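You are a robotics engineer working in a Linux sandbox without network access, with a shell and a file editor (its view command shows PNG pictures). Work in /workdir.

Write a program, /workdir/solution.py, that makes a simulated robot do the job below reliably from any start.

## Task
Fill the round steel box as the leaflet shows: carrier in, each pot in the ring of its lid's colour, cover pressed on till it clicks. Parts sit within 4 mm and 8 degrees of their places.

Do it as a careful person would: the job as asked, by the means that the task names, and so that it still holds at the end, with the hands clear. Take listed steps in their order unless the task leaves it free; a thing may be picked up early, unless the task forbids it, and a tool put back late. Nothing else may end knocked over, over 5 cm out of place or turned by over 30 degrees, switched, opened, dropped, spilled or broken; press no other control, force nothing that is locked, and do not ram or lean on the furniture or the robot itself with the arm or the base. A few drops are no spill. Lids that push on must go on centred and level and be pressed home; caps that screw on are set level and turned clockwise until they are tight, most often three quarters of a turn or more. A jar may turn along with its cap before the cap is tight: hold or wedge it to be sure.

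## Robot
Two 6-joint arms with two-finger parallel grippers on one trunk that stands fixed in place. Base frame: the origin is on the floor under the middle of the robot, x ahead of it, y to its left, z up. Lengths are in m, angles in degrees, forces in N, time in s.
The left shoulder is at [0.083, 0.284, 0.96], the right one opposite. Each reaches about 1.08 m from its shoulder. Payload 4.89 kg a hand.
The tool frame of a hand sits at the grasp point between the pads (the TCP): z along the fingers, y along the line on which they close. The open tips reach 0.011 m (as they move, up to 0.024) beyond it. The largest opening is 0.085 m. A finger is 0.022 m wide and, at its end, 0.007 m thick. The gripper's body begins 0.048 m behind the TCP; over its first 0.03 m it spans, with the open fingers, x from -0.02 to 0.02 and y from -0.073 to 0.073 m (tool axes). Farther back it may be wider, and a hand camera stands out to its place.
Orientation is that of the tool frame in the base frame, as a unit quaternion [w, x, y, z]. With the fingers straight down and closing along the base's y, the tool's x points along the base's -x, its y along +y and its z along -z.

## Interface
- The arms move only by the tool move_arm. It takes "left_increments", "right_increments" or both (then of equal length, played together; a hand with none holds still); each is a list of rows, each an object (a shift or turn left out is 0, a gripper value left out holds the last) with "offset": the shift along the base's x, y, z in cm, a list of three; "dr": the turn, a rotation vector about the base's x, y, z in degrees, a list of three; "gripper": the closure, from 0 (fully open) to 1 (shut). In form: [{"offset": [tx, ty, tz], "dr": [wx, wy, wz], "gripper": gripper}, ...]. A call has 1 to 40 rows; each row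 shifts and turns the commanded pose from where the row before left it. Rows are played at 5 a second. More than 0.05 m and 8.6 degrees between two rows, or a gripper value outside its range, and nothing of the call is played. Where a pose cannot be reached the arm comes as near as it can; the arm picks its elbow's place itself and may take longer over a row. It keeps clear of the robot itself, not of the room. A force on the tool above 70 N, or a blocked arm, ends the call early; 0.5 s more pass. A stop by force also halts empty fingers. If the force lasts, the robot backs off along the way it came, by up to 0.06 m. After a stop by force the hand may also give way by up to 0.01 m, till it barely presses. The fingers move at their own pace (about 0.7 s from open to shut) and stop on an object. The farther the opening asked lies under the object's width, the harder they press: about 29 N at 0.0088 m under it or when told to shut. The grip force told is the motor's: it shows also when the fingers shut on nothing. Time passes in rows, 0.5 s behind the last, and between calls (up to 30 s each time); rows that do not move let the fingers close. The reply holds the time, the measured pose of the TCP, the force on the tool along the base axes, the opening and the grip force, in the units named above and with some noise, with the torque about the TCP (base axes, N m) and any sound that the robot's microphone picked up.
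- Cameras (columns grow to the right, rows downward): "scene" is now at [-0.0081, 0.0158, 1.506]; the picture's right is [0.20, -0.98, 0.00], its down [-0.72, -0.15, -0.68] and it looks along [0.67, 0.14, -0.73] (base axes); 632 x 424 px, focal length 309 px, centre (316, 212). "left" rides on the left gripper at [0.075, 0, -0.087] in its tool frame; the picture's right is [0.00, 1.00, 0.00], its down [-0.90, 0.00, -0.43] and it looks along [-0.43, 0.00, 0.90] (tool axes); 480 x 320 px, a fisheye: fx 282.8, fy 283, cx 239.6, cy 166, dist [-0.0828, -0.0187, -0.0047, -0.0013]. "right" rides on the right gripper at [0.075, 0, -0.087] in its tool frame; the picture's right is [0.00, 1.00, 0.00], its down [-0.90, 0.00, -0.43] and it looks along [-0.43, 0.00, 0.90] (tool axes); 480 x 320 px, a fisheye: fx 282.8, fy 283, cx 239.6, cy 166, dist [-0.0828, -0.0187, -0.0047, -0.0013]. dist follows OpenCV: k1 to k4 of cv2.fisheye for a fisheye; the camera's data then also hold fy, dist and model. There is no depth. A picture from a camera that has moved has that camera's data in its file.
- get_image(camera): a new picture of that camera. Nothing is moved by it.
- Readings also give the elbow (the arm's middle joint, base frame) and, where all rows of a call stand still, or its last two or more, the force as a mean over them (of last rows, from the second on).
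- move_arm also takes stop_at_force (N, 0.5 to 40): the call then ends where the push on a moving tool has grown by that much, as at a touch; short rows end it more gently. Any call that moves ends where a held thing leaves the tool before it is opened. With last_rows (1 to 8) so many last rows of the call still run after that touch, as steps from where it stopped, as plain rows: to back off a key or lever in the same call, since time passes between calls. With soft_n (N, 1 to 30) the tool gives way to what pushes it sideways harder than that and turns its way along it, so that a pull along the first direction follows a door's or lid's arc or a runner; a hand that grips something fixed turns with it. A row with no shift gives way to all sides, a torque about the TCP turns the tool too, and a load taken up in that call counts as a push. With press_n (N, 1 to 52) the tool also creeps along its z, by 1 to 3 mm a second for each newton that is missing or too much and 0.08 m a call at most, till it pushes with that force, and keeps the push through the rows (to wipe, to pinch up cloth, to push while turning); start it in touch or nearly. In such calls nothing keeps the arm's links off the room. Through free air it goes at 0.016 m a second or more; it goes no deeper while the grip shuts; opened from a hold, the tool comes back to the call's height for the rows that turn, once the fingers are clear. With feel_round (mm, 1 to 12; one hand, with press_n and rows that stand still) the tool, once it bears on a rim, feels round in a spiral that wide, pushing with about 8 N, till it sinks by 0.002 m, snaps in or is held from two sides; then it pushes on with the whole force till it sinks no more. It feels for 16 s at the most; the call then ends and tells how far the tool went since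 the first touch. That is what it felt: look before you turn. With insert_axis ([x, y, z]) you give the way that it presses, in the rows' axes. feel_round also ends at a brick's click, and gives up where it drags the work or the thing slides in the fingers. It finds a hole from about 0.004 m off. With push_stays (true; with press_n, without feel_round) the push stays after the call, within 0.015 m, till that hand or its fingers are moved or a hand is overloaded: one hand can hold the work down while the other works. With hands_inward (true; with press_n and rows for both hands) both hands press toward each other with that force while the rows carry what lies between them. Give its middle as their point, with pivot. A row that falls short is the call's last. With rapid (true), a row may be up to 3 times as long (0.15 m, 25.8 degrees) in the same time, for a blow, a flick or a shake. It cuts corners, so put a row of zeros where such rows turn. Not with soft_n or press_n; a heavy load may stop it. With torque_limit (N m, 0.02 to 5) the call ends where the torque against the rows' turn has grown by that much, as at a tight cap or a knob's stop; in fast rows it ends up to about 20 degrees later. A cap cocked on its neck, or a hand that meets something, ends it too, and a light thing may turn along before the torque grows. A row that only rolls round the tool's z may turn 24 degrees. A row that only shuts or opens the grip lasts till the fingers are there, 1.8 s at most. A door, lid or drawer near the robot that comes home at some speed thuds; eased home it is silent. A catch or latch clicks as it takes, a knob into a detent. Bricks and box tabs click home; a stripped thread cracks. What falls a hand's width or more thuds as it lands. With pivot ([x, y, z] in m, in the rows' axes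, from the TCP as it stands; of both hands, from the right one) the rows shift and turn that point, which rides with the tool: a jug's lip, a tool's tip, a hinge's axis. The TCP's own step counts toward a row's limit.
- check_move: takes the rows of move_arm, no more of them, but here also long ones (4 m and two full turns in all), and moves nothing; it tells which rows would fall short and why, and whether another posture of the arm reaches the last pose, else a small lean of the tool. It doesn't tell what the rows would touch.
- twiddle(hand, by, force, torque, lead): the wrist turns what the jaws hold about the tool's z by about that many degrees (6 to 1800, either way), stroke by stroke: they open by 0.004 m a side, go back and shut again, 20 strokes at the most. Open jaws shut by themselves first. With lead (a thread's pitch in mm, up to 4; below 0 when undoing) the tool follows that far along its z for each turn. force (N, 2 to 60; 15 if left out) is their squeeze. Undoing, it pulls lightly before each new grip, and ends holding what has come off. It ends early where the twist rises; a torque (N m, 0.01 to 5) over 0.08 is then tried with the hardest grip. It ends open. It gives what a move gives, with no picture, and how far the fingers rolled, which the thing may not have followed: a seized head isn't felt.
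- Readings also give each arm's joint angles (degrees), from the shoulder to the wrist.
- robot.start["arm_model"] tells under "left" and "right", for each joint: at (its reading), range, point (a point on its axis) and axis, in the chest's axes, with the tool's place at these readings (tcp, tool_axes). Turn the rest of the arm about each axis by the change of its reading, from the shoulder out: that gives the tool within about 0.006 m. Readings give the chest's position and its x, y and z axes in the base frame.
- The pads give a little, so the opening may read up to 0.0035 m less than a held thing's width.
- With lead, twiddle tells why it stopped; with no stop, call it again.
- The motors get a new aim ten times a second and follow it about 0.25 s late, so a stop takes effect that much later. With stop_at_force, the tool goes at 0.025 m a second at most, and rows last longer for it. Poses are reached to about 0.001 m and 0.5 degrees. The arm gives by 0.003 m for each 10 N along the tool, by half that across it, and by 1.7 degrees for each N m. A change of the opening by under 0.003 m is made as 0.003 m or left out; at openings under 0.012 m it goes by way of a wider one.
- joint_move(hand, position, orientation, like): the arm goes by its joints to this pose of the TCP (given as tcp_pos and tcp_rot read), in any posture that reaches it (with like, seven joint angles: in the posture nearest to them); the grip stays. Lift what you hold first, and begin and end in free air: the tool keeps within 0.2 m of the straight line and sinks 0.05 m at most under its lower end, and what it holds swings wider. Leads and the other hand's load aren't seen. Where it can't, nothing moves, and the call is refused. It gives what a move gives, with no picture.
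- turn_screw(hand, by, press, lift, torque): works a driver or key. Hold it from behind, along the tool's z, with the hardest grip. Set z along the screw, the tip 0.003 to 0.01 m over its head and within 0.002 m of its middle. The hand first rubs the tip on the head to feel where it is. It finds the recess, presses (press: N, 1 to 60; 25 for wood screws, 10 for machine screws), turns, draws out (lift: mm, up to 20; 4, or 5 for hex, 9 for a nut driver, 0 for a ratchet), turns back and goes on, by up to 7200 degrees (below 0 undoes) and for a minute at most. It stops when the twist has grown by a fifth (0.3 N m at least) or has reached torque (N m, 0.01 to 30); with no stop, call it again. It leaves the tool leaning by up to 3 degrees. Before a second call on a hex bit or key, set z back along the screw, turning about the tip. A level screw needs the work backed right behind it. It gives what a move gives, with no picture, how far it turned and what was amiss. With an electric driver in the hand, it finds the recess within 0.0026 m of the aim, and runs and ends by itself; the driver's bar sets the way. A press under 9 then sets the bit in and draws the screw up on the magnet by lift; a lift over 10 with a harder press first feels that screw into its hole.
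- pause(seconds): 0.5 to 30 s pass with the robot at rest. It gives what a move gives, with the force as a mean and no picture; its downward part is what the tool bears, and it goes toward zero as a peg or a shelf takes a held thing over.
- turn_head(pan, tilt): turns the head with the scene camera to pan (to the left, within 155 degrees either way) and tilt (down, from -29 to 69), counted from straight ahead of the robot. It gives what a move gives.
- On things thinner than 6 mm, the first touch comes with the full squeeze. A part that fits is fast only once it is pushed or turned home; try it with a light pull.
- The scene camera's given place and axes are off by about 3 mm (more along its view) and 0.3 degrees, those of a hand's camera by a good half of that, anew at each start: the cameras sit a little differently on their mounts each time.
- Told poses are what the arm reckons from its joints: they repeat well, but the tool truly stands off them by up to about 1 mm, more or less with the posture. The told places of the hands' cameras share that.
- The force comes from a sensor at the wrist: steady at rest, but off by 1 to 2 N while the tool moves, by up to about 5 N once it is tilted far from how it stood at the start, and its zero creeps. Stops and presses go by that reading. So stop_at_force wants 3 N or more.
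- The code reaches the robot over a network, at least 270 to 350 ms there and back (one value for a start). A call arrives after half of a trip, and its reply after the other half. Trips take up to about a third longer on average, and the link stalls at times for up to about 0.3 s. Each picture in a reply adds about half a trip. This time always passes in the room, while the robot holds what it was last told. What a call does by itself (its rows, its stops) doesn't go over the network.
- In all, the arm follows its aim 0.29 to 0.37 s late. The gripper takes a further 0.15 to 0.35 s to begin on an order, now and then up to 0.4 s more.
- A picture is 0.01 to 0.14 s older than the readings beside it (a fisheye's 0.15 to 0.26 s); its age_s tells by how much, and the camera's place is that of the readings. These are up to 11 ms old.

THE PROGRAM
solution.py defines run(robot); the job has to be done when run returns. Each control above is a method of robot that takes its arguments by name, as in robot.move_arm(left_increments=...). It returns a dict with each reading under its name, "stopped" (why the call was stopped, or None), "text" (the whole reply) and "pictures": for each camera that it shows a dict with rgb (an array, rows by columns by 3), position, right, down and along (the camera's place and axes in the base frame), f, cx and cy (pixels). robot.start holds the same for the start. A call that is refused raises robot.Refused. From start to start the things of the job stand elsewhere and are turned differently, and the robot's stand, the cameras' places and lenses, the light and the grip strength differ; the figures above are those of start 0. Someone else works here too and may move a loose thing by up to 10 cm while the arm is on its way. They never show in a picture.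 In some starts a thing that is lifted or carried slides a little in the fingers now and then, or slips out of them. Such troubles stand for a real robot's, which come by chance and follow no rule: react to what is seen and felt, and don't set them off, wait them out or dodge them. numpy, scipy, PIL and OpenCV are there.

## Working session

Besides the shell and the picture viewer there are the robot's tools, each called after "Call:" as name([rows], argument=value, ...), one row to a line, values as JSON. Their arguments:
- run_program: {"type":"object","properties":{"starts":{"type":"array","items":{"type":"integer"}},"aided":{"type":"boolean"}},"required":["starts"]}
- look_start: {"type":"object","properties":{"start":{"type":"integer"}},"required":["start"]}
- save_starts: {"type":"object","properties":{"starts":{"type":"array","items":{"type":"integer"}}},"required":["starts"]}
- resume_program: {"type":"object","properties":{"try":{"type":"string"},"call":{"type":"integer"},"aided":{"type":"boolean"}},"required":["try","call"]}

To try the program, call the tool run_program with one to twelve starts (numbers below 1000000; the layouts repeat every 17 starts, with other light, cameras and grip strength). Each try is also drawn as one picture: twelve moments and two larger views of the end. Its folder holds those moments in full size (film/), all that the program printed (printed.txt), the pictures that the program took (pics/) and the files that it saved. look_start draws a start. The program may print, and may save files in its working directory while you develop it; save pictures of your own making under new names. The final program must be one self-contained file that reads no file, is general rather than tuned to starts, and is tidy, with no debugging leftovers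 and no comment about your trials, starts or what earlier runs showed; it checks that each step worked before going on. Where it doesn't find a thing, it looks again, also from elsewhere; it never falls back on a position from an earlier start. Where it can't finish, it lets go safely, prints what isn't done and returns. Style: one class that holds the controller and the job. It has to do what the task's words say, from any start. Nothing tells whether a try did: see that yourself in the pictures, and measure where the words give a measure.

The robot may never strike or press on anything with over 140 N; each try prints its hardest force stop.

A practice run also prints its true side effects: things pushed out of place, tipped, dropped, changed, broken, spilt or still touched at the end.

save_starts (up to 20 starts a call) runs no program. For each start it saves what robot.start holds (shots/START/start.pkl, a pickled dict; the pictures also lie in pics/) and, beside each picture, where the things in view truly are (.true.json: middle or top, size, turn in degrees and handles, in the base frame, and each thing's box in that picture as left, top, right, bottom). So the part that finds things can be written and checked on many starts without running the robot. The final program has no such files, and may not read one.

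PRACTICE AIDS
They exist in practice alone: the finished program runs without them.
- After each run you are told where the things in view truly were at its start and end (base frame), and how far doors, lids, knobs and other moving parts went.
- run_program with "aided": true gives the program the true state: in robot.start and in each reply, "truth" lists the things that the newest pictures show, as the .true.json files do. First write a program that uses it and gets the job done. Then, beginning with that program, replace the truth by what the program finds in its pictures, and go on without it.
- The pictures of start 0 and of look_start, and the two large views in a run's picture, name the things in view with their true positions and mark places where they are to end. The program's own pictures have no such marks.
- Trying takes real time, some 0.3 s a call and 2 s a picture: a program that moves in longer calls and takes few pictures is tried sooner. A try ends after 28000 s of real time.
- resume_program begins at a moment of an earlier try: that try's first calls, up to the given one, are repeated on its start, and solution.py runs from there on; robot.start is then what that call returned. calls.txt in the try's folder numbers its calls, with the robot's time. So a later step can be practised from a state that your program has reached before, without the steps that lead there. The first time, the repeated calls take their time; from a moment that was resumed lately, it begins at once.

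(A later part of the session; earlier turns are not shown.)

```bash
cd /workdir; ls; ls runs; cat dev/p1.py
```

```text
dev
m0.png
m1.png
m2.png
m3.png
pics
runs
shots
solution.py
start0
002_start1
003_start0
004_start1
005_start0
006_start1
006_start2
006_start3
006_start4
006_start5
006_start6
007_start10
007_start11
007_start12
007_start13
007_start14
007_start15
007_start16
007_start7
007_start8
007_start9
008_start1
008_start2
008_start9
009_start8
"""Fill the round steel box as the leaflet shows: carrier, six pots, cover.

Every part is round, so it is found by fitting its circles to the edges in a picture.
Poses are 4x4 matrices in the base frame; a part's frame sits at the middle of its foot, z up.
Lengths are in m, angles in degrees, forces in N.
"""
from types import SimpleNamespace

import cv2
import numpy as np
from numpy.linalg import inv, norm
from scipy import ndimage
from scipy.spatial.transform import Rotation

UP = np.array([0.0, 0.0, 1.0])
HANDS = ('left', 'right')
USUAL_TABLE_HEIGHT = 0.74

# The rings in the leaflet's order of filling, with their angles; white lies toward the leaflet.
RINGS = {'green': 150, 'white': 90, 'brown': 30, 'red': -30, 'blue': -90, 'yellow': -150}
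# The share of red, green and blue that each colour takes out of white.
DYES = {'green': (0.73, 0.47, 0.65), 'white': (0.04, 0.03, 0.0), 'brown': (0.54, 0.69, 0.77),
        'red': (0.30, 0.74, 0.73), 'blue': (0.77, 0.60, 0.27), 'yellow': (0.09, 0.26, 0.79)}
RING_PITCH, PLATE_HEIGHT, BOX_FLOOR, COVER_SEAT = 0.056, 0.0205, 0.0038, 0.028
HOVER = 0.07


# ---------------------------------------------------------------- geometry

def unit(angle):
    """Level unit vector(s) at this heading."""
    a = np.radians(angle)
    return np.stack([np.cos(a), np.sin(a), 0 * a], -1)


def heading(vector):
    return np.degrees(np.arctan2(vector[..., 1], vector[..., 0]))


def wrap(angle):
    return (angle + 180) % 360 - 180


def turned(vector):
    """Rotation matrix of a rotation vector."""
    return cv2.Rodrigues(np.radians(np.asarray(vector, float)))[0]


def turn_between(a, b):
    """Rotation vector that takes the axes of pose a to those of pose b."""
    return Rotation.from_matrix(b[..., :3, :3] @ a[:3, :3].T).as_rotvec(degrees=True)


def frame(origin, axes=np.eye(3)):
    """Pose(s) from origin(s) and axes."""
    origin, axes = np.asarray(origin, float), np.asarray(axes, float)
    pose = np.zeros(np.broadcast_shapes(origin.shape[:-1], axes.shape[:-2]) + (4, 4))
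    pose[..., :3, :3], pose[..., :3, 3], pose[..., 3, 3] = axes, origin, 1
    return pose


def apply(pose, points):
    return points @ pose[:3, :3].T + pose[:3, 3]


def raised(pose, height):
    return frame(height * UP) @ pose


def apart(a, b):
    """Level distance between two poses."""
    return norm(a[..., :2, 3] - b[..., :2, 3], axis=-1)


def lean(pose):
    """Angle between a part's axis and the vertical."""
    return np.degrees(np.arccos(np.clip(pose[2, 2], -1, 1)))


def levelled(pose):
    """The pose turned upright by the shortest way."""
    axis = np.cross(pose[:3, 2], UP)
    return frame(pose[:3, 3], turned(axis / (norm(axis) + 1e-12) * lean(pose)) @ pose[:3, :3])


def tool_axes(yaw, tilt=0.0, roll=0.0):
    """Fingers down with the camera on the side away from yaw; a tilt below 0 brings it on top."""
    angles = np.stack(np.broadcast_arrays(yaw, np.negative(tilt), roll), -1)
    return Rotation.from_euler('ZYX', angles, degrees=True).as_matrix() * [-1, 1, -1]


# ---------------------------------------------------------------- arm and hand

CAMERA_MOUNT = frame([0.075, 0, -0.087], turned([0, -25.5, 0]) @ turned([0, 0, 90]))


def posture(hand, tools):
    """The arm's stretch, its last joint's angle and the middle of its wrist at these tool poses."""
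    side = 1 if hand == 'left' else -1
    shoulder = np.array([0.06, 0.42 * side, 0.96])
    fingers, front = tools[..., :3, 2], -tools[..., :3, 0]
    wrist = tools[..., :3, 3] - 0.242 * fingers - shoulder
    span = np.maximum(norm(wrist[..., :2], axis=-1), 0.135)
    plane = heading(wrist) + side * np.degrees(np.arcsin(0.134 / span))
    link = np.cross(fingers, unit(plane + 90))
    bend = norm(link, axis=-1)
    link /= bend[..., None] + 1e-12
    joint = wrist - 0.1 * link
    stretch = np.hypot((joint * unit(plane)).sum(-1), joint[..., 2])
    roll = np.degrees(np.arctan2((np.cross(front, link) * fingers).sum(-1), (link * front).sum(-1)))
    reachable = (stretch < 0.803) & (span > 0.27) & (np.abs(roll) < 168) & (bend > 0.4)
    return SimpleNamespace(reachable=reachable, yaw=plane + roll, wrist=joint + shoulder)


def tool_path(hand, start, end, shares):
    """Tool poses between two, turning the way round that the last joint allows."""
    angles = []
    for pose in (start, end):
        yaw, pitch, roll = Rotation.from_matrix(pose[:3, :3] * [-1, 1, -1]).as_euler('ZYX', degrees=True)
        near = posture(hand, pose).yaw
        angles.append(np.array([near + wrap(yaw - near), -pitch, roll]))
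    shares = np.asarray(shares)[:, None]
    between = angles[0] + shares * (angles[1] - angles[0])
    return frame(start[:3, 3] + shares * (end - start)[:3, 3], tool_axes(*between.T))


def parking_pose(hand):
    return frame([0.38, 0.42 if hand == 'left' else -0.42, 1.05], tool_axes(0))


def way_out(tools):
    """The steepest way up on which the open fingers pass a part; it rises by 1."""
    across = tools[..., :3, 1]
    way = UP - across[..., 2:] * across
    return way / np.maximum(way[..., 2:], 0.5)


def tip_length(opening):
    """How far the fingertips reach beyond the TCP."""
    return np.interp(opening, [0, 0.025, 0.047, 0.06, 0.075, 0.085], [0.024, 0.0235, 0.0215, 0.019, 0.015, 0.011])


def hand_spheres(opening):
    """Rows of x, y, z, radius that fill out the hand, in the tool frame."""
    y, tip = opening / 2, tip_length(opening)
    finger = [(-0.007, y + 0.004, tip - 0.004, 0.0045), (0.007, y + 0.004, tip - 0.004, 0.0045),
              (-0.005, y + 0.007, tip - 0.022, 0.008), (0.005, y + 0.007, tip - 0.022, 0.008),
              (0, y + 0.014, tip - 0.045, 0.014), (0, 0.05, -0.068, 0.024)]
    body = [(0.075, 0, -0.095, 0.028), (0, 0, -0.075, 0.027), (0, 0, -0.115, 0.045), (0, 0, -0.17, 0.05),
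            (0, 0, -0.242, 0.065)]
    return np.vstack([finger, np.multiply(finger, [1, -1, 1, 1]), body])


def finger_corners(tool, opening, holding):
    """Corner points of the pads and links, as far as they hide something from the hand's camera."""
    y, tip = opening / 2, tip_length(opening)
    pad = [(y, tip + 0.001), (y + 0.008, tip + 0.001), (y + 0.015, tip - 0.022), (y, tip - 0.04)]
    link = [(y + 0.002, tip - 0.04), (y + 0.024, tip - 0.038), (0.052 + 0.4 * y, -0.06), (0.012, -0.06)]
    return [apply(tool, np.array([(x, side * v, z) for v, z in corners for x in (0.002 if holding else -depth, depth)]))
            for side in (-1, 1) for corners, depth in ((pad, 0.012), (link, 0.016))]


# ---------------------------------------------------------------- the parts

def arc(eye, radius, height, layer, count, sign=1, low=-np.inf, high=np.inf, centre=(0, 0, 0)):
    """Points of a level circle where its side faces the eye by a slope between low and high.

    The picture layer rises outward across the circle, or inward with sign -1.
    """
    out = unit(np.arange(count) * 360 / count)
    points = centre + radius * out + height * UP
    facing = ((eye - points) * out).sum(1) / max(eye[2] - height, 1e-6)
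    keep = (facing > low) & (facing < high)
    return SimpleNamespace(points=points[keep], along=sign * np.cross(UP, out[keep]), layer=layer)


def box_edges(eye):
    return [arc(eye, 0.0942, 0.0264, 'warm', 120, low=-0.6), arc(eye, 0.0904, 0.033, 'warm', 120, high=-0.6),
            arc(eye, 0.088, 0.034, 'tone', 60)]


def carrier_edges(eye):
    rings = [arc(eye, 0.0274, PLATE_HEIGHT, 'pale', 36, centre=RING_PITCH * unit(angle))
             for colour, angle in RINGS.items() if colour != 'white']
    return [arc(eye, 0.0851, PLATE_HEIGHT, 'pale', 108, sign=-1, high=0.2)] + rings


def pot_edges(eye):
    return [arc(eye, 0.0229, 0.0573, 'tone', 72, high=0), arc(eye, 0.0231, 0.0418, 'tone', 60, low=0.05),
            arc(eye, 0.0225, 0.0008, 'tone', 48, low=0.1)]


def cover_edges(eye):
    return [arc(eye, 0.0139, 0.066, 'light', 48, high=0.1), arc(eye, 0.0901, 0.0432, 'tone', 90, high=0),
            arc(eye, 0.0938, 0, 'tone', 90, low=0), arc(eye, 0.0904, 0, 'warm', 90, sign=-1, high=0),
            arc(eye, 0.0929, 0.006, 'warm', 60, high=0)]


# solids: inner radius, outer radius, bottom, top; grip: the TCP's height over the foot;
# entry: the foot's height over its place from which the last, guarded stretch begins.
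PARTS = {
    'box': SimpleNamespace(edges=box_edges, solids=[(0.088, 0.094, 0, 0.034), (0, 0.09, 0, 0.004)]),
    'carrier': SimpleNamespace(edges=carrier_edges, solids=[(0, 0.085, 0.016, 0.021), (0, 0.011, 0.02, 0.064)],
                               grip=0.065, width=0.022, wide=0.06, release=0.05, entry=0.036),
    'cover': SimpleNamespace(edges=cover_edges, solids=[(0, 0.093, 0, 0.046), (0, 0.014, 0.046, 0.069)],
                             grip=0.0745, width=0.0275, wide=0.06, release=0.05, entry=0.016),
    **dict.fromkeys(RINGS, SimpleNamespace(edges=pot_edges, solids=[(0, 0.0235, 0, 0.058)],
                                           grip=0.054, width=0.047, wide=0.068, release=0.055, entry=0.028)),
}
LID_TOP = np.array([(x, y, 58) for x in range(-20, 21) for y in range(-20, 21) if np.hypot(x, y) < 20.5]) / 1000


def solid_corners(pose, solid):
    """Points on the two rims of one of a part's solids."""
    _, radius, bottom, top = solid
    ring = (radius + 0.001) * unit(np.arange(0, 360, 15))
    return apply(pose, np.vstack([ring + bottom * UP, ring + top * UP]))


def grasps(name, tilts):
    """Tool poses that grip a part, in its frame: one row for each tilt, all the way round it."""
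    yaw, tilt = (a.ravel() for a in np.meshgrid(np.arange(0, 360, 5), tilts))
    axes = tool_axes(yaw, tilt)
    return frame(PARTS[name].grip * UP - 0.012 * axes[:, :, 2] * [1, 1, 0], axes).reshape(len(tilts), -1, 4, 4)


# ---------------------------------------------------------------- pictures

def camera_pose(picture):
    axes = np.transpose([picture[key] for key in ('right', 'down', 'along')])
    return frame(picture['position'], Rotation.from_matrix(axes).as_matrix())


def make_view(picture, pose):
    """A picture ready for measuring: its colours, the slopes of its layers and the camera."""
    rgb = picture['rgb'].astype(np.float32)
    rgb = cv2.GaussianBlur(rgb / max(np.percentile(rgb.max(2), 80), 1), (0, 0), 0.7)
    r, g, b = cv2.split(rgb)
    grey = (r + g + b) / 3
    gain = 1 / (cv2.GaussianBlur(grey, (0, 0), 8)[..., None] + 0.15)
    layers = {'tone': (np.dstack([grey, r - g, (r + g) / 2 - b]), gain), 'light': (grey[..., None], gain),
              'pale': (rgb.min(2, keepdims=True), gain), 'warm': (((r - b) / (r + b + 0.2))[..., None], 2)}
    return SimpleNamespace(
        rgb=rgb, pose=pose, clear=np.pad(np.ones(np.subtract(grey.shape, 6), np.float32), 3),
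        slopes={name: [np.gradient(layer, axis=k) * by for k in (1, 0)] for name, (layer, by) in layers.items()},
        focal=np.array([picture['f'], picture.get('fy', picture['f'])]),
        centre=np.array([picture['cx'], picture['cy']]),
        fisheye=picture['dist'] if picture.get('model') == 'fisheye' else None)


def pixels(view, points):
    """Pixel places of points given in the camera's frame."""
    xy, z = points[..., :2], points[..., 2:]
    if view.fisheye is None:
        return view.centre + view.focal * xy / np.maximum(z, 1e-3)
    r = norm(xy, axis=-1, keepdims=True) + 1e-12
    angle = np.minimum(np.arctan2(r, z), 1.3)
    return view.centre + view.focal * xy / r * angle * np.polyval([*view.fisheye[::-1], 1], angle ** 2)


def project(view, points):
    return pixels(view, apply(inv(view.pose), points))


def sample(image, uv):
    """The image's channels at these pixel places; 0 outside of it."""
    flat = uv.reshape(-1, 2).astype(np.float32)
    grid = np.pad(flat, ((0, 256 - len(flat) % 256), (0, 0))).reshape(-1, 256, 2)
    values = cv2.remap(image, grid, None, cv2.INTER_LINEAR).reshape(grid.size // 2, -1)
    return values[:len(flat)].reshape(*uv.shape[:-1], values.shape[1])


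def in_sight(view, uv):
    return sample(view.clear, uv)[..., 0] > 0.99


def masked(view, hulls):
    """The view without what these convex bodies hide."""
    clear = view.clear.copy()
    for corners in hulls:
        uv = np.clip(project(view, corners), -3000, 3000)
        cv2.fillConvexPoly(clear, cv2.convexHull(np.round(uv).astype(np.int32)), 0)
    return SimpleNamespace(**{**vars(view), 'clear': clear})


def contrast(layer, slope):
    """A change of tone counts either way; the other layers have to rise."""
    return norm(slope, axis=-1) if layer == 'tone' else slope[..., 0]


def find_edges(view, relative, contour, reach):
    """For each point of a contour in sight: the picture's edge across it, its normal and strength."""
    uv = pixels(view, apply(relative, contour.points))
    along = pixels(view, apply(relative, contour.points + 1e-4 * contour.along)) - uv
    normal = along[:, ::-1] * [-1, 1] / (norm(along, axis=1, keepdims=True) + 1e-12)
    seen = in_sight(view, uv)
    uv, normal = uv[seen], normal[seen]
    steps = np.arange(-reach - 0.5, reach + 0.51, 0.5)
    du, dv = (sample(slope, uv[:, None] + steps[:, None] * normal[:, None]) for slope in view.slopes[contour.layer])
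    profile = contrast(contour.layer, du * normal[:, None, :1] + dv * normal[:, None, 1:])
    before, here, after = profile[:, :-2], profile[:, 1:-1], profile[:, 2:]
    peaks = np.where((here >= before) & (here > after), here * (1 - 0.5 * (steps[1:-1] / reach) ** 2), 0)
    best = np.arange(len(uv)), peaks.argmax(1)
    bend = np.minimum(before[best] - 2 * here[best] + after[best], -1e-9)
    shift = steps[1 + best[1]] + 0.25 * np.clip((before[best] - after[best]) / bend, -1, 1)
    return contour.points[seen], uv + shift[:, None] * normal, normal, np.clip(peaks[best] / 0.04, 0, 1)


def refine(views, edges, pose, spread, reaches=(5, 3, 2, 2), pivot=0.0):
    """Fit a part's edges to the views, and tell which share of them then lies on a picture's edge.

    spread says how far the part may be off in x, y, z and in the turns about them (round the
    point pivot over its foot); six more values do the same for the camera on its mount.
    """
    spread = np.pad(np.array(spread, float), (0, 12 - len(spread)))
    free = np.eye(12)[spread > 0] * spread
    about = apply(pose, pivot * UP)

    def poses(x):
        q = x @ free
        return frame(about + q[:3], turned(q[3:6])) @ frame(-about) @ pose, frame(q[6:9], turned(q[9:]))

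    def relatives(x):
        part, mount = poses(x)
        return [inv(view.pose @ mount) @ part for view in views]

    def misses(x):
        return np.concatenate([((pixels(view, apply(relative, points)) - uv) * normal).sum(1)
                               for view, relative, (points, uv, normal, _) in zip(views, relatives(x), found)])

    x = np.zeros(len(free))
    for reach in reaches:
        found = []
        for view, relative in zip(views, relatives(x)):
            pieces = [find_edges(view, relative, contour, reach) for contour in edges(inv(relative)[:3, 3])]
            found.append([np.concatenate(column) for column in zip(*pieces)])
        strength = np.concatenate([columns[3] for columns in found])
        miss, step = misses(x), np.zeros(len(x))
        slope = np.array([misses(x + 1e-3 * e) - miss for e in np.eye(len(x))]).T / 1e-3
        for scale in reach / np.array([2, 3, 4, 4]):
            weight = strength / (1 + ((miss + slope @ step) / scale) ** 2) ** 2
            step = -np.linalg.solve(slope.T * weight @ slope + np.eye(len(x)), slope.T @ (weight * miss) + x)
        x += step
    hits = strength * (np.abs(misses(x)) < 0.9)
    part, mount = poses(x)
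    return SimpleNamespace(pose=part, mount=mount, share=hits.sum() / max(len(hits), 1), count=len(hits))


def top_slopes(view, layer, centre, cells, step):
    """A layer's slopes along x and y on a level grid round centre, and where the grid is in sight."""
    line = np.arange(-cells, cells + 1) * step
    uv = project(view, centre + np.dstack([*np.meshgrid(line, line), np.zeros((len(line), len(line)))]))
    du, dv = (sample(slope, uv) for slope in view.slopes[layer])
    clear = sample(view.clear, uv)
    ways = [np.gradient(uv, axis=axis).astype(np.float32) for axis in (1, 0)]
    return [(du * d[..., :1] + dv * d[..., 1:]) * clear / (norm(d, axis=-1, keepdims=True) + 1e-6)
            for d in ways] + [clear[..., 0]]


def candidates(view, edges, pose, half, step, most):
    """The level shifts of a pose, up to half either way, at which its edges get the most votes."""
    eye, cells = view.pose[:3, 3], int(half / step)
    contours = [contour for contour in edges(apply(inv(pose), eye)) if len(contour.points)]
    votes = seen = np.zeros((2 * cells + 1, 2 * cells + 1), np.float32)
    for contour in contours:
        rays = apply(pose, np.array([contour.points, contour.points + 1e-3 * contour.along])) - eye
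        depth = rays[0, :, 2].mean()
        points, ahead = (eye + rays * depth / np.minimum(rays[..., 2:], -0.01))[..., :2]
        ways = (ahead - points) / (norm(ahead - points, axis=1, keepdims=True) + 1e-12)
        shifts = np.clip(np.round((points - pose[:2, 3]) / step), -150, 150).astype(int)
        border = np.abs(shifts).max()
        centre = np.append(pose[:2, 3], eye[2] + depth)
        dx, dy, clear = top_slopes(view, contour.layer, centre, cells + border, step)
        for (i, j), (c, s) in zip(shifts + border, ways.astype(np.float32)):
            window = np.s_[j:j + len(votes), i:i + len(votes)]
            across = contrast(contour.layer, s * dx[window] - c * dy[window])
            along = np.abs(contrast(contour.layer, c * dx[window] + s * dy[window]))
            votes, seen = votes + np.clip((across - along) / 0.05, 0, 1), seen + clear[window]
    votes = votes / np.maximum(seen, 1 + 0.5 * sum(len(contour.points) for contour in contours))
    peaks = np.argwhere((votes == ndimage.maximum_filter(votes, 7)) & (votes > 0.15))
    peaks = peaks[np.argsort(-votes[tuple(peaks.T)])][:most]
    return [(votes[j, i], frame([(i - cells) * step, (j - cells) * step, 0]) @ pose) for j, i in peaks]


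def best_fit(view, edges, poses, half, step, spread, most=3, **options):
    """The best fit among the best candidates round several first guesses."""
    found = [candidate for pose in poses for candidate in candidates(view, edges, pose, half, step, most)]
    found = [pose for _, pose in sorted(found, key=lambda candidate: -candidate[0])[:most]] or poses[:1]
    fits = [refine([view], edges, pose, spread, **options) for pose in found]
    return max(fits, key=lambda fit: fit.share * min(fit.count, 100))


def dye_misses(colour, white):
    """How far a colour is from each of the six; a sheen only thins a dye."""
    taken = 1 - colour / np.maximum(white, 1e-3)
    return {name: norm(taken - np.multiply(dye, np.clip(taken @ dye / np.dot(dye, dye), 0.4, 1.15)))
            for name, dye in DYES.items()}


def lid_colour(view, pose):
    """The colour of the lid there and how clearly its label strip shows; (None, 0) if it is no lid."""
    uv = project(view, apply(pose, LID_TOP))
    seen = in_sight(view, uv)
    if seen.mean() < 0.7:
        return None, 0
    points, rgb = LID_TOP[seen], sample(view.rgb, uv[seen])
    strips = []
    for angle in range(0, 180, 10):
        across, along = np.abs(points @ unit(angle)), np.abs(points @ unit(angle + 90))
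        lid, label = rgb[across > 0.0095], rgb[(across < 0.0055) & (along < 0.018)]
        colour = np.median(lid, 0)
        plain, marked = (norm(patch - colour, axis=1).mean() / (norm(colour) + 1e-3) for patch in (lid, label))
        strips.append((marked, plain, colour, label))
    marked, plain, colour, label = max(strips, key=lambda strip: strip[0] - strip[1])
    paper = label[label.min(1) >= np.percentile(label.min(1), 75)].mean(0)
    name, miss = min(dye_misses(colour, paper).items(), key=lambda item: item[1])
    labelled = marked > max(3 * plain, 0.08) and plain < 0.14 and paper.min() > max(0.5, 0.7 * paper.max())
    return (name, marked / (plain + 0.01)) if labelled and miss < (0.22 if name == 'white' else 0.1) else (None, 0)


def sort_rings(view, pose):
    """The carrier's pose turned by sixths till its rings show their colours; None if they don't."""
    circle = unit(np.arange(0, 360, 10))

    def shade(radius, angle):
        uv = project(view, apply(pose, RING_PITCH * unit(angle) + radius * circle + PLATE_HEIGHT * UP))
        uv = uv[in_sight(view, uv)]
        return np.median(sample(view.rgb, uv), 0) if len(uv) > 8 else None

    rings = {angle: (shade(0.0261, angle), shade(0.031, angle)) for angle in RINGS.values()}
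    rings = {angle: dye_misses(ring, plate) for angle, (ring, plate) in rings.items()
             if ring is not None and plate is not None}
    costs = {turn: sum(rings[wrap(angle + turn)][name] for name, angle in RINGS.items() if wrap(angle + turn) in rings)
             for turn in range(0, 360, 60)}
    best, second = sorted(costs, key=costs.get)[:2]
    return pose @ frame([0, 0, 0], turned([0, 0, best])) if costs[best] < 0.7 * costs[second] else None


def lettering(view, pose):
    """The sharpest edges on a lid's top as a contour, to know that lid's place again."""
    points = LID_TOP[in_sight(view, project(view, apply(pose, LID_TOP)))]
    relative = inv(view.pose) @ pose

    def light(shift):
        return sample(view.rgb, pixels(view, apply(relative, points + shift))).mean(1)

    slope = np.stack([light(step) - light(-step) for step in 2e-4 * np.eye(3)[:2]] + [0 * points[:, 0]], 1)
    sharpest = np.argsort(-norm(slope, axis=1))[:80]
    out = slope[sharpest] / (norm(slope[sharpest], axis=1, keepdims=True) + 1e-9)
    contour = SimpleNamespace(points=points[sharpest], along=np.cross(UP, out), layer='light')
    _, uv, normal, _ = find_edges(view, relative, contour, 1.5)
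    here, ahead = (pixels(view, apply(relative, contour.points + step * out)) for step in (0, 1e-4))
    shift = ((uv - here) * normal).sum(1) / np.maximum(((ahead - here) * normal).sum(1), 1e-3)
    contour.points = contour.points + 1e-4 * shift[:, None] * out
    return contour


def straight_edge(view, centre, angles, distances, half, measure):
    """Heading, distance from centre and height of the greatest step in colour along a straight, level line."""
    along = np.linspace(-half, half, 60)[:, None] * unit(angles + 90)[:, None, None]
    points = centre + distances[:, None, None] * unit(angles)[:, None, None] + along
    shade = np.log(sample(view.rgb, project(view, points)) + 0.1)
    steps = measure(np.clip(shade[:, 6:] - shade[:, :-6], -0.7, 0.7).mean(2))
    i, j = np.unravel_index(steps.argmax(), steps.shape)
    return angles[i], distances[j + 3], steps[i, j]
```

```bash
cd /workdir; cat dev/p2.py | head -330
```

```text
# ---------------------------------------------------------------- the job

class SpiceBoxJob:
    """Finds the parts, fits them one by one and checks the box after each."""

    def __init__(self, robot):
        self.robot = robot
        self.readings = robot.start
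        self.aim = {hand: self.tool(hand) for hand in HANDS}
        self.camera_shift = {hand: (camera_pose(robot.start['pictures'][hand]) - self.tool(hand) @ CAMERA_MOUNT)[:3, 3]
                             for hand in HANDS}
        self.mounts = {}       # how each calibrated camera sits off its nominal place
        self.hand = 'left'     # the working hand; the other one is parked
        self.table = USUAL_TABLE_HEIGHT
        self.back = 0.0        # heading toward the leaflet
        self.depths = None     # the table's front edge and the leaflet's foot, along that heading
        self.parts = {}        # poses as last seen
        self.vacated = []      # places on the table from which a part was taken
        self.held = None
        self.clicked = False
        self.done = []

    # ------------------------------------------------------------ controller

    def tool(self, hand):
        w, x, y, z = self.readings[hand + '_tcp_rot']
        return frame(self.readings[hand + '_tcp_pos'], Rotation.from_quat([x, y, z, w]).as_matrix())

    def opening(self):
        return self.readings[self.hand + '_grip_width']

    def play(self, rows, **options):
        """Play rows on the working hand; tells whether they were stopped."""
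        for first in range(0, len(rows), 40):
            self.readings = self.robot.move_arm(**{self.hand + '_increments': rows[first:first + 40]}, **options)
            self.clicked |= any(sound in str(self.readings.get('heard')) for sound in ('snap', 'click'))
            if self.readings['stopped']:
                self.aim[self.hand] = self.tool(self.hand)
                return True
        return False

    def move(self, target, step=0.035, opening=None, stop_at=None):
        """Go straight to a tool pose; with stop_at, tell whether that force ended the move."""
        start = self.aim[self.hand]
        path = tool_path(self.hand, start, target, np.linspace(0, 1, 13))
        turn = sum(norm(turn_between(a, b)) for a, b in zip(path, path[1:]))
        count = int(max(norm((target - start)[:3, 3]) / step, turn / 7.5)) + 1
        path = tool_path(self.hand, start, target, np.linspace(0, 1, count + 1))
        rows = [{'offset': (100 * (b - a)[:3, 3]).tolist(), 'dr': turn_between(a, b).tolist()}
                for a, b in zip(path, path[1:])] + [{}]
        if opening is not None:
            rows[0]['gripper'] = 1 - opening / 0.085
        stopped = self.play(rows, **({'stop_at_force': stop_at} if stop_at else {}))
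        reached = self.tool(self.hand)
        error = (reached - target)[:3, 3]
        if not stopped and (stop_at or norm(error) < 0.003):
            self.aim[self.hand] = target if stop_at else frame(0.4 * error) @ target
        else:
            self.aim[self.hand] = reached
        if self.held and self.opening() < PARTS[self.held.name].width - 0.008:
            name, self.held = self.held.name, None
            self.parts[name] = frame(np.append(reached[:2, 3], self.table))
            self.find(name, after=self.withdraw)
            raise RuntimeError(f'{name} slipped out of the fingers')
        if not stop_at and (stopped or norm(error) > 0.02):
            raise RuntimeError('the arm did not get where it was sent')
        return stopped

    def grip(self, opening):
        self.play([{'gripper': 1 - opening / 0.085}])

    def withdraw(self):
        """Rise till the fingers are over everything."""
        aim = self.aim[self.hand]
        rise = max(self.table + 0.125, self.clear_height(aim, aim, 0.07) + 0.04) - aim[2, 3]
        if rise > 0:
            self.move(frame(rise * way_out(aim)) @ aim, step=0.02)

    def park(self):
        self.withdraw()
        self.move(parking_pose(self.hand), opening=0.085)

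    def travel(self, hand, target, opening):
        """Bring an empty hand to a pose in free air, by a detour if the straight way is not free."""
        if hand != self.hand:
            self.park()
            self.hand = hand
        start, parked = self.aim[hand], parking_pose(hand)
        if not self.way_is_free(hand, start, target):
            middle = tool_path(hand, start, target, [0.5])[0]
            detours = [raised(tool_path(hand, middle, parked, [share])[0], 0.04) for share in (0, 0.25, 0.5, 0.75)]
            self.move(next((pose for pose in detours if self.way_is_free(hand, start, pose)
                            and self.way_is_free(hand, pose, target)), parked))
        self.move(target, opening=opening)

    # ------------------------------------------------------------ room for the hand

    def clearance(self, hand, tools, opening, parts):
        """The least gap between the hand at these poses and the table, the leaflet or these parts."""
        spheres = hand_spheres(opening)
        centres = spheres[:, :3] @ np.swapaxes(tools[..., :3, :3], -1, -2) + tools[..., None, :3, 3]
        centres = np.concatenate([centres, posture(hand, tools).wrist[..., None, :]], -2)
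        gaps = centres[..., 2] - self.table
        if self.depths:
            leaflet = self.depths[1] + np.minimum(0.35 * gaps, 0.1)
            gaps = np.minimum(gaps, leaflet - centres @ unit(self.back))
        for name, pose in parts.items():
            local = apply(inv(pose), centres)
            r, z = norm(local[..., :2], axis=-1), local[..., 2]
            for inner, outer, bottom, top in PARTS[name].solids:
                gaps = np.minimum(gaps, np.hypot(r - np.clip(r, inner, outer), z - np.clip(z, bottom, top)))
        return (gaps - np.append(spheres[:, 3], 0.065)).min(-1)

    def way_is_free(self, hand, start, end, without=None):
        path = tool_path(hand, start, end, np.linspace(0.05, 0.95, 19))
        parts = {name: pose for name, pose in self.parts.items() if name != without}
        return posture(hand, path).reachable.all() and self.clearance(hand, path, 0.07, parts).min() > 0.005

    def clear_height(self, start, end, radius, without=None):
        """The height of the highest part within radius of the way between two poses."""
        way = np.linspace(start[:2, 3], end[:2, 3], 40)
        corners = [solid_corners(pose, solid) for name, pose in self.parts.items() if name != without
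                   for solid in PARTS[name].solids if norm(way - pose[:2, 3], axis=1).min() < radius + solid[1] + 0.02]
        return max([self.table] + [points[:, 2].max() for points in corners])

    # ------------------------------------------------------------ looking

    def look(self):
        """A view from the working hand's camera."""
        picture = self.robot.get_image(camera=self.hand)['pictures'][self.hand]
        camera = frame(-self.camera_shift[self.hand]) @ camera_pose(picture)
        view = make_view(picture, camera @ self.mounts.get(self.hand, np.eye(4)))
        view.tool = camera @ inv(CAMERA_MOUNT)
        return masked(view, finger_corners(view.tool, self.opening(), bool(self.held)))

    def gaze(self, point, distance, turn=0, tilt=-10):
        """Look at a point from that distance, with the hand turned and tilted about as asked."""
        turns, tilts = (a.ravel() for a in np.meshgrid(np.arange(0, 360, 10), np.arange(-50, 31, 10)))
        axes = tool_axes(self.back + turns, tilts)
        tools = frame(point - axes @ apply(CAMERA_MOUNT, distance * UP), axes)
        costs = np.abs(tilts - tilt) + 0.3 * np.abs(wrap(turns - turn))
        for hand in sorted(HANDS, key=lambda hand: hand != self.hand):
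            fine = posture(hand, tools).reachable & (self.clearance(hand, tools, 0.085, self.parts) > 0.02)
            if fine.any():
                self.travel(hand, tools[fine][costs[fine].argmin()], 0.085)
                return self.look()
        raise RuntimeError('no camera gets there')

    def gaze_at(self, name, distance=0.22, **how):
        return self.gaze(apply(self.parts[name], 0.025 * UP), distance, **how)

    def unhidden(self, name, view):
        """The view without what the other parts hide of the box or the carrier."""
        if name not in ('box', 'carrier'):
            return view
        hulls = [solid_corners(pose, PARTS[other].solids[0]) for other, pose in self.parts.items() if other in RINGS]
        if 'carrier' in self.parts and name == 'box':
            hulls += [solid_corners(self.parts['carrier'], solid) for solid in PARTS['carrier'].solids]
        return masked(view, hulls)

    def rests_level(self, pose):
        return lean(pose) < 0.01 and pose[2, 3] < self.table + BOX_FLOOR + 1e-4

    def confirm(self, name, view, least=0.6):
        """Fit a part where it is thought to be, and keep the fit if it is good."""
        pose = self.parts[name]
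        turn = 3 if name == 'carrier' else 0
        spread = [0.005, 0.005, 0, 0, 0, turn] if self.rests_level(pose) else [0.005, 0.005, 0.005, 3, 3, turn]
        fit = refine([self.unhidden(name, view)], PARTS[name].edges, pose, spread)
        good = fit.share > least and fit.count > 25 and (name not in RINGS or lean(pose) > 45
                                                        or lid_colour(view, fit.pose)[0] == name)
        if good:
            self.parts[name] = fit.pose
        return good

    def note_pots(self, view, centre, half):
        """Note the pots that stand on the table within half of centre; gives their colours."""
        best = {}
        for _, guess in candidates(view, pot_edges, frame(np.append(centre[:2], self.table)), half, 0.002, 20):
            fit = refine([view], pot_edges, guess, [0.005, 0.005], (3, 2, 2))
            name, clarity = lid_colour(view, fit.pose) if fit.share > 0.5 else (None, 0)
            if name and name not in self.done and clarity * fit.share > best.get(name, (0,))[0]:
                best[name] = clarity * fit.share, fit.pose
        self.parts.update({name: pose for name, (_, pose) in best.items()})
        return list(best)

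    def spot(self, name, view, centre, half, least):
        """Search a view for a part within half of centre, and note its pose."""
        if name in RINGS:
            return name in self.note_pots(view, centre, half)
        edges, turns = PARTS[name].edges, range(0, 60, 10) if name == 'carrier' else [0]
        guesses = [frame(np.append(centre[:2], self.table), turned([0, 0, turn])) for turn in turns]
        spread = [0.01, 0.01, 0, 0, 0, 10 * (name == 'carrier')]
        reaches = (10, 7, 5, 3, 2, 2) if norm(view.pose[:3, 3] - centre) < 0.4 else (3, 2, 2)
        fit = best_fit(view, edges, guesses, half, 0.003, spread, reaches=reaches)
        if name == 'carrier' and view.fisheye is not None:
            pose = sort_rings(view, fit.pose)
            if pose is None:
                return False
            fit = refine([view], edges, pose, spread)
        if fit.share > least and fit.count > 60:
            self.parts[name] = fit.pose
            return True
        return False

    def lookouts(self, name):
        """Points to search from, with the hand's turn: the part's last place, then all along the table."""
        if name in self.parts:
            yield from ((self.parts[name][:3, 3].copy(), turn) for turn in (0, 90))
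        side = self.parts['box'][:3, 3] @ unit(self.back + 90) if 'box' in self.parts else 0.0
        for depth, turn in ((self.depths[0] + 0.11, 0), (self.depths[1] - 0.1, 0), (self.depths[0] + 0.16, -90)):
            for shift in (0.16, -0.16, -0.4):
                yield depth * unit(self.back) + (side + shift) * unit(self.back + 90) + self.table * UP, turn

    def find(self, name, after=None):
        """Search for a part from one place after another, and make sure of it from close by."""
        if after:
            after()
        for point, turn in self.lookouts(name):
            try:
                if (self.spot(name, self.gaze(point, 0.32, turn), point, 0.24, 0.55)
                        and self.spot(name, self.gaze_at(name), self.parts[name][:3, 3], 0.04, 0.65)):
                    return
            except RuntimeError:
                continue
        raise RuntimeError(f'{name} was not found')

    def scan_room(self):
        """Find the box, the carrier, the cover, the leaflet and the table's edge with the head."""
        pan, tilt = self.readings['head pan, tilt']
        for turn in (0, 25, -25, 55, -55):
            if turn:
                self.readings = self.robot.turn_head(pan=pan + turn, tilt=tilt)
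            picture = self.robot.get_image(camera='scene')['pictures']['scene']
            view = make_view(picture, camera_pose(picture))
            eye, along = view.pose[:3, 3], view.pose[:3, 2]
            for self.table in USUAL_TABLE_HEIGHT + np.array([0, -0.04, 0.04, -0.08, 0.08]):
                centre = eye + along * (self.table - eye[2]) / along[2]
                self.parts.clear()
                if self.spot('carrier', view, centre, 0.45, 0.5):
                    rest = masked(view, [solid_corners(self.parts['carrier'], (0, 0.1, 0, 0.03))])
                    if self.spot('box', rest, centre, 0.45, 0.6):
                        self.spot('cover', rest, centre, 0.45, 0.5)
                        return self.take_bearings(view)
        raise RuntimeError('the box and the carrier were not found')

    def take_bearings(self, view):
        """The leaflet's foot tells the back of the table; its front edge gives the exact heading."""
        box = self.parts['box'][:3, 3]
        back, to_leaflet, _ = straight_edge(view, box, np.arange(-180, 180, 2), np.arange(0.1, 0.26, 0.002), 0.12,
                                            lambda step: step[..., 2])
        front, to_edge, _ = straight_edge(view, box, back + np.arange(174, 186.1, 0.5), np.arange(0.12, 0.5, 0.002),
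                                          0.3, lambda step: norm(step, axis=-1))
        self.back = wrap(front + 180)
        self.depths = box @ unit(self.back) - to_edge, box @ unit(self.back) + to_leaflet

    def calibrate(self, hand, name):
        """Learn how a camera sits on its hand from several views of one part; the first gives the table's height."""
        first = not self.mounts
        for _ in range(3):
            views = []
            for turn, tilt in ((0, 0), (90, 0), (180, -30), (-90, 0)):
                if hand != self.hand:
                    self.travel(hand, parking_pose(hand), 0.085)
                view = self.gaze_at(name, 0.21, turn=turn, tilt=tilt)
                before = self.parts[name]
                if not self.spot(name, self.unhidden(name, view), before[:3, 3], 0.05, 0.3):
                    self.find(name)
                elif self.hand == hand:
                    views = [] if apart(before, self.parts[name]) > 0.015 else views
                    views.append(self.unhidden(name, view))
            if len(views) < 3:
                continue
            spread = [0.01, 0.01, 0.02 * first, 0, 0, 3 * (name == 'carrier')] + [0.003] * 3 + [0.05] * 3
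            fit = refine(views, PARTS[name].edges, self.parts[name], spread, (12, 9, 7, 5, 3, 2, 2))
            if fit.share > 0.75:
                self.mounts[hand] = fit.mount
                self.table = fit.pose[2, 3]
                self.parts[name] = fit.pose
                for pose in self.parts.values() if first else ():
                    pose[2, 3] = self.table
                return
        raise RuntimeError(f'the {hand} camera could not be calibrated')

    def inspect(self):
        """Look into the box and note which parts are in their places."""
        view = self.gaze_at('box', 0.24, tilt=-20)
        if not self.confirm('box', view):
            old = self.parts['box']
            self.find('box')
            for name in self.done:
                self.parts[name] = frame((self.parts['box'] - old)[:3, 3]) @ self.parts[name]
            view = self.gaze_at('box', 0.24, tilt=-20)
        self.done = []
        if apart(self.parts['carrier'], self.parts['box']) > 0.01 or not self.confirm('carrier', view, 0.45):
            return
        if not self.in_place('carrier', 0.0032) and not any(self.in_place(name, 0.006) for name in RINGS):
            return
        self.done.append('carrier')
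        for name in RINGS:
            if self.in_place(name, 0.006) and self.confirm(name, view, 0.4) and self.in_place(name, 0.004):
                self.done.append(name)

    # ------------------------------------------------------------ planning

    def place_of(self, name):
        """The pose in which a part is to end."""
        if name in RINGS:
            return self.parts['carrier'] @ frame(RING_PITCH * unit(RINGS[name]))
        height = BOX_FLOOR if name == 'carrier' else COVER_SEAT
        return frame(self.parts['box'][:3, 3] + height * UP, turned([0, 0, self.back - RINGS['white']]))

    def in_place(self, name, within):
        if name not in self.parts:
            return False
        pose, place = self.parts[name], self.place_of(name)
        straight = name != 'carrier' or abs(turn_between(place, pose)[2]) < 3
        return straight and lean(pose) < 3 and norm((pose - place)[:3, 3]) < within

    def grasp_costs(self, hand, name, pose, local, opening):
        """How awkward each grasp is with the part at this pose; infinite where it can't be done."""
        tools = pose @ local
        parts = {other: at for other, at in self.parts.items() if other != name}
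        parts.update({} if name in RINGS else {name: pose})
        above = [frame(rise * way_out(tools)) @ tools for rise in (0, 0.015, 0.035, HOVER + 0.015)]
        gap = np.min([self.clearance(hand, poses, opening, parts) for poses in above]
                     + [self.clearance(hand, tools, PARTS[name].width, {**parts, name: raised(pose, -1)})], 0)
        arm = posture(hand, tools)
```

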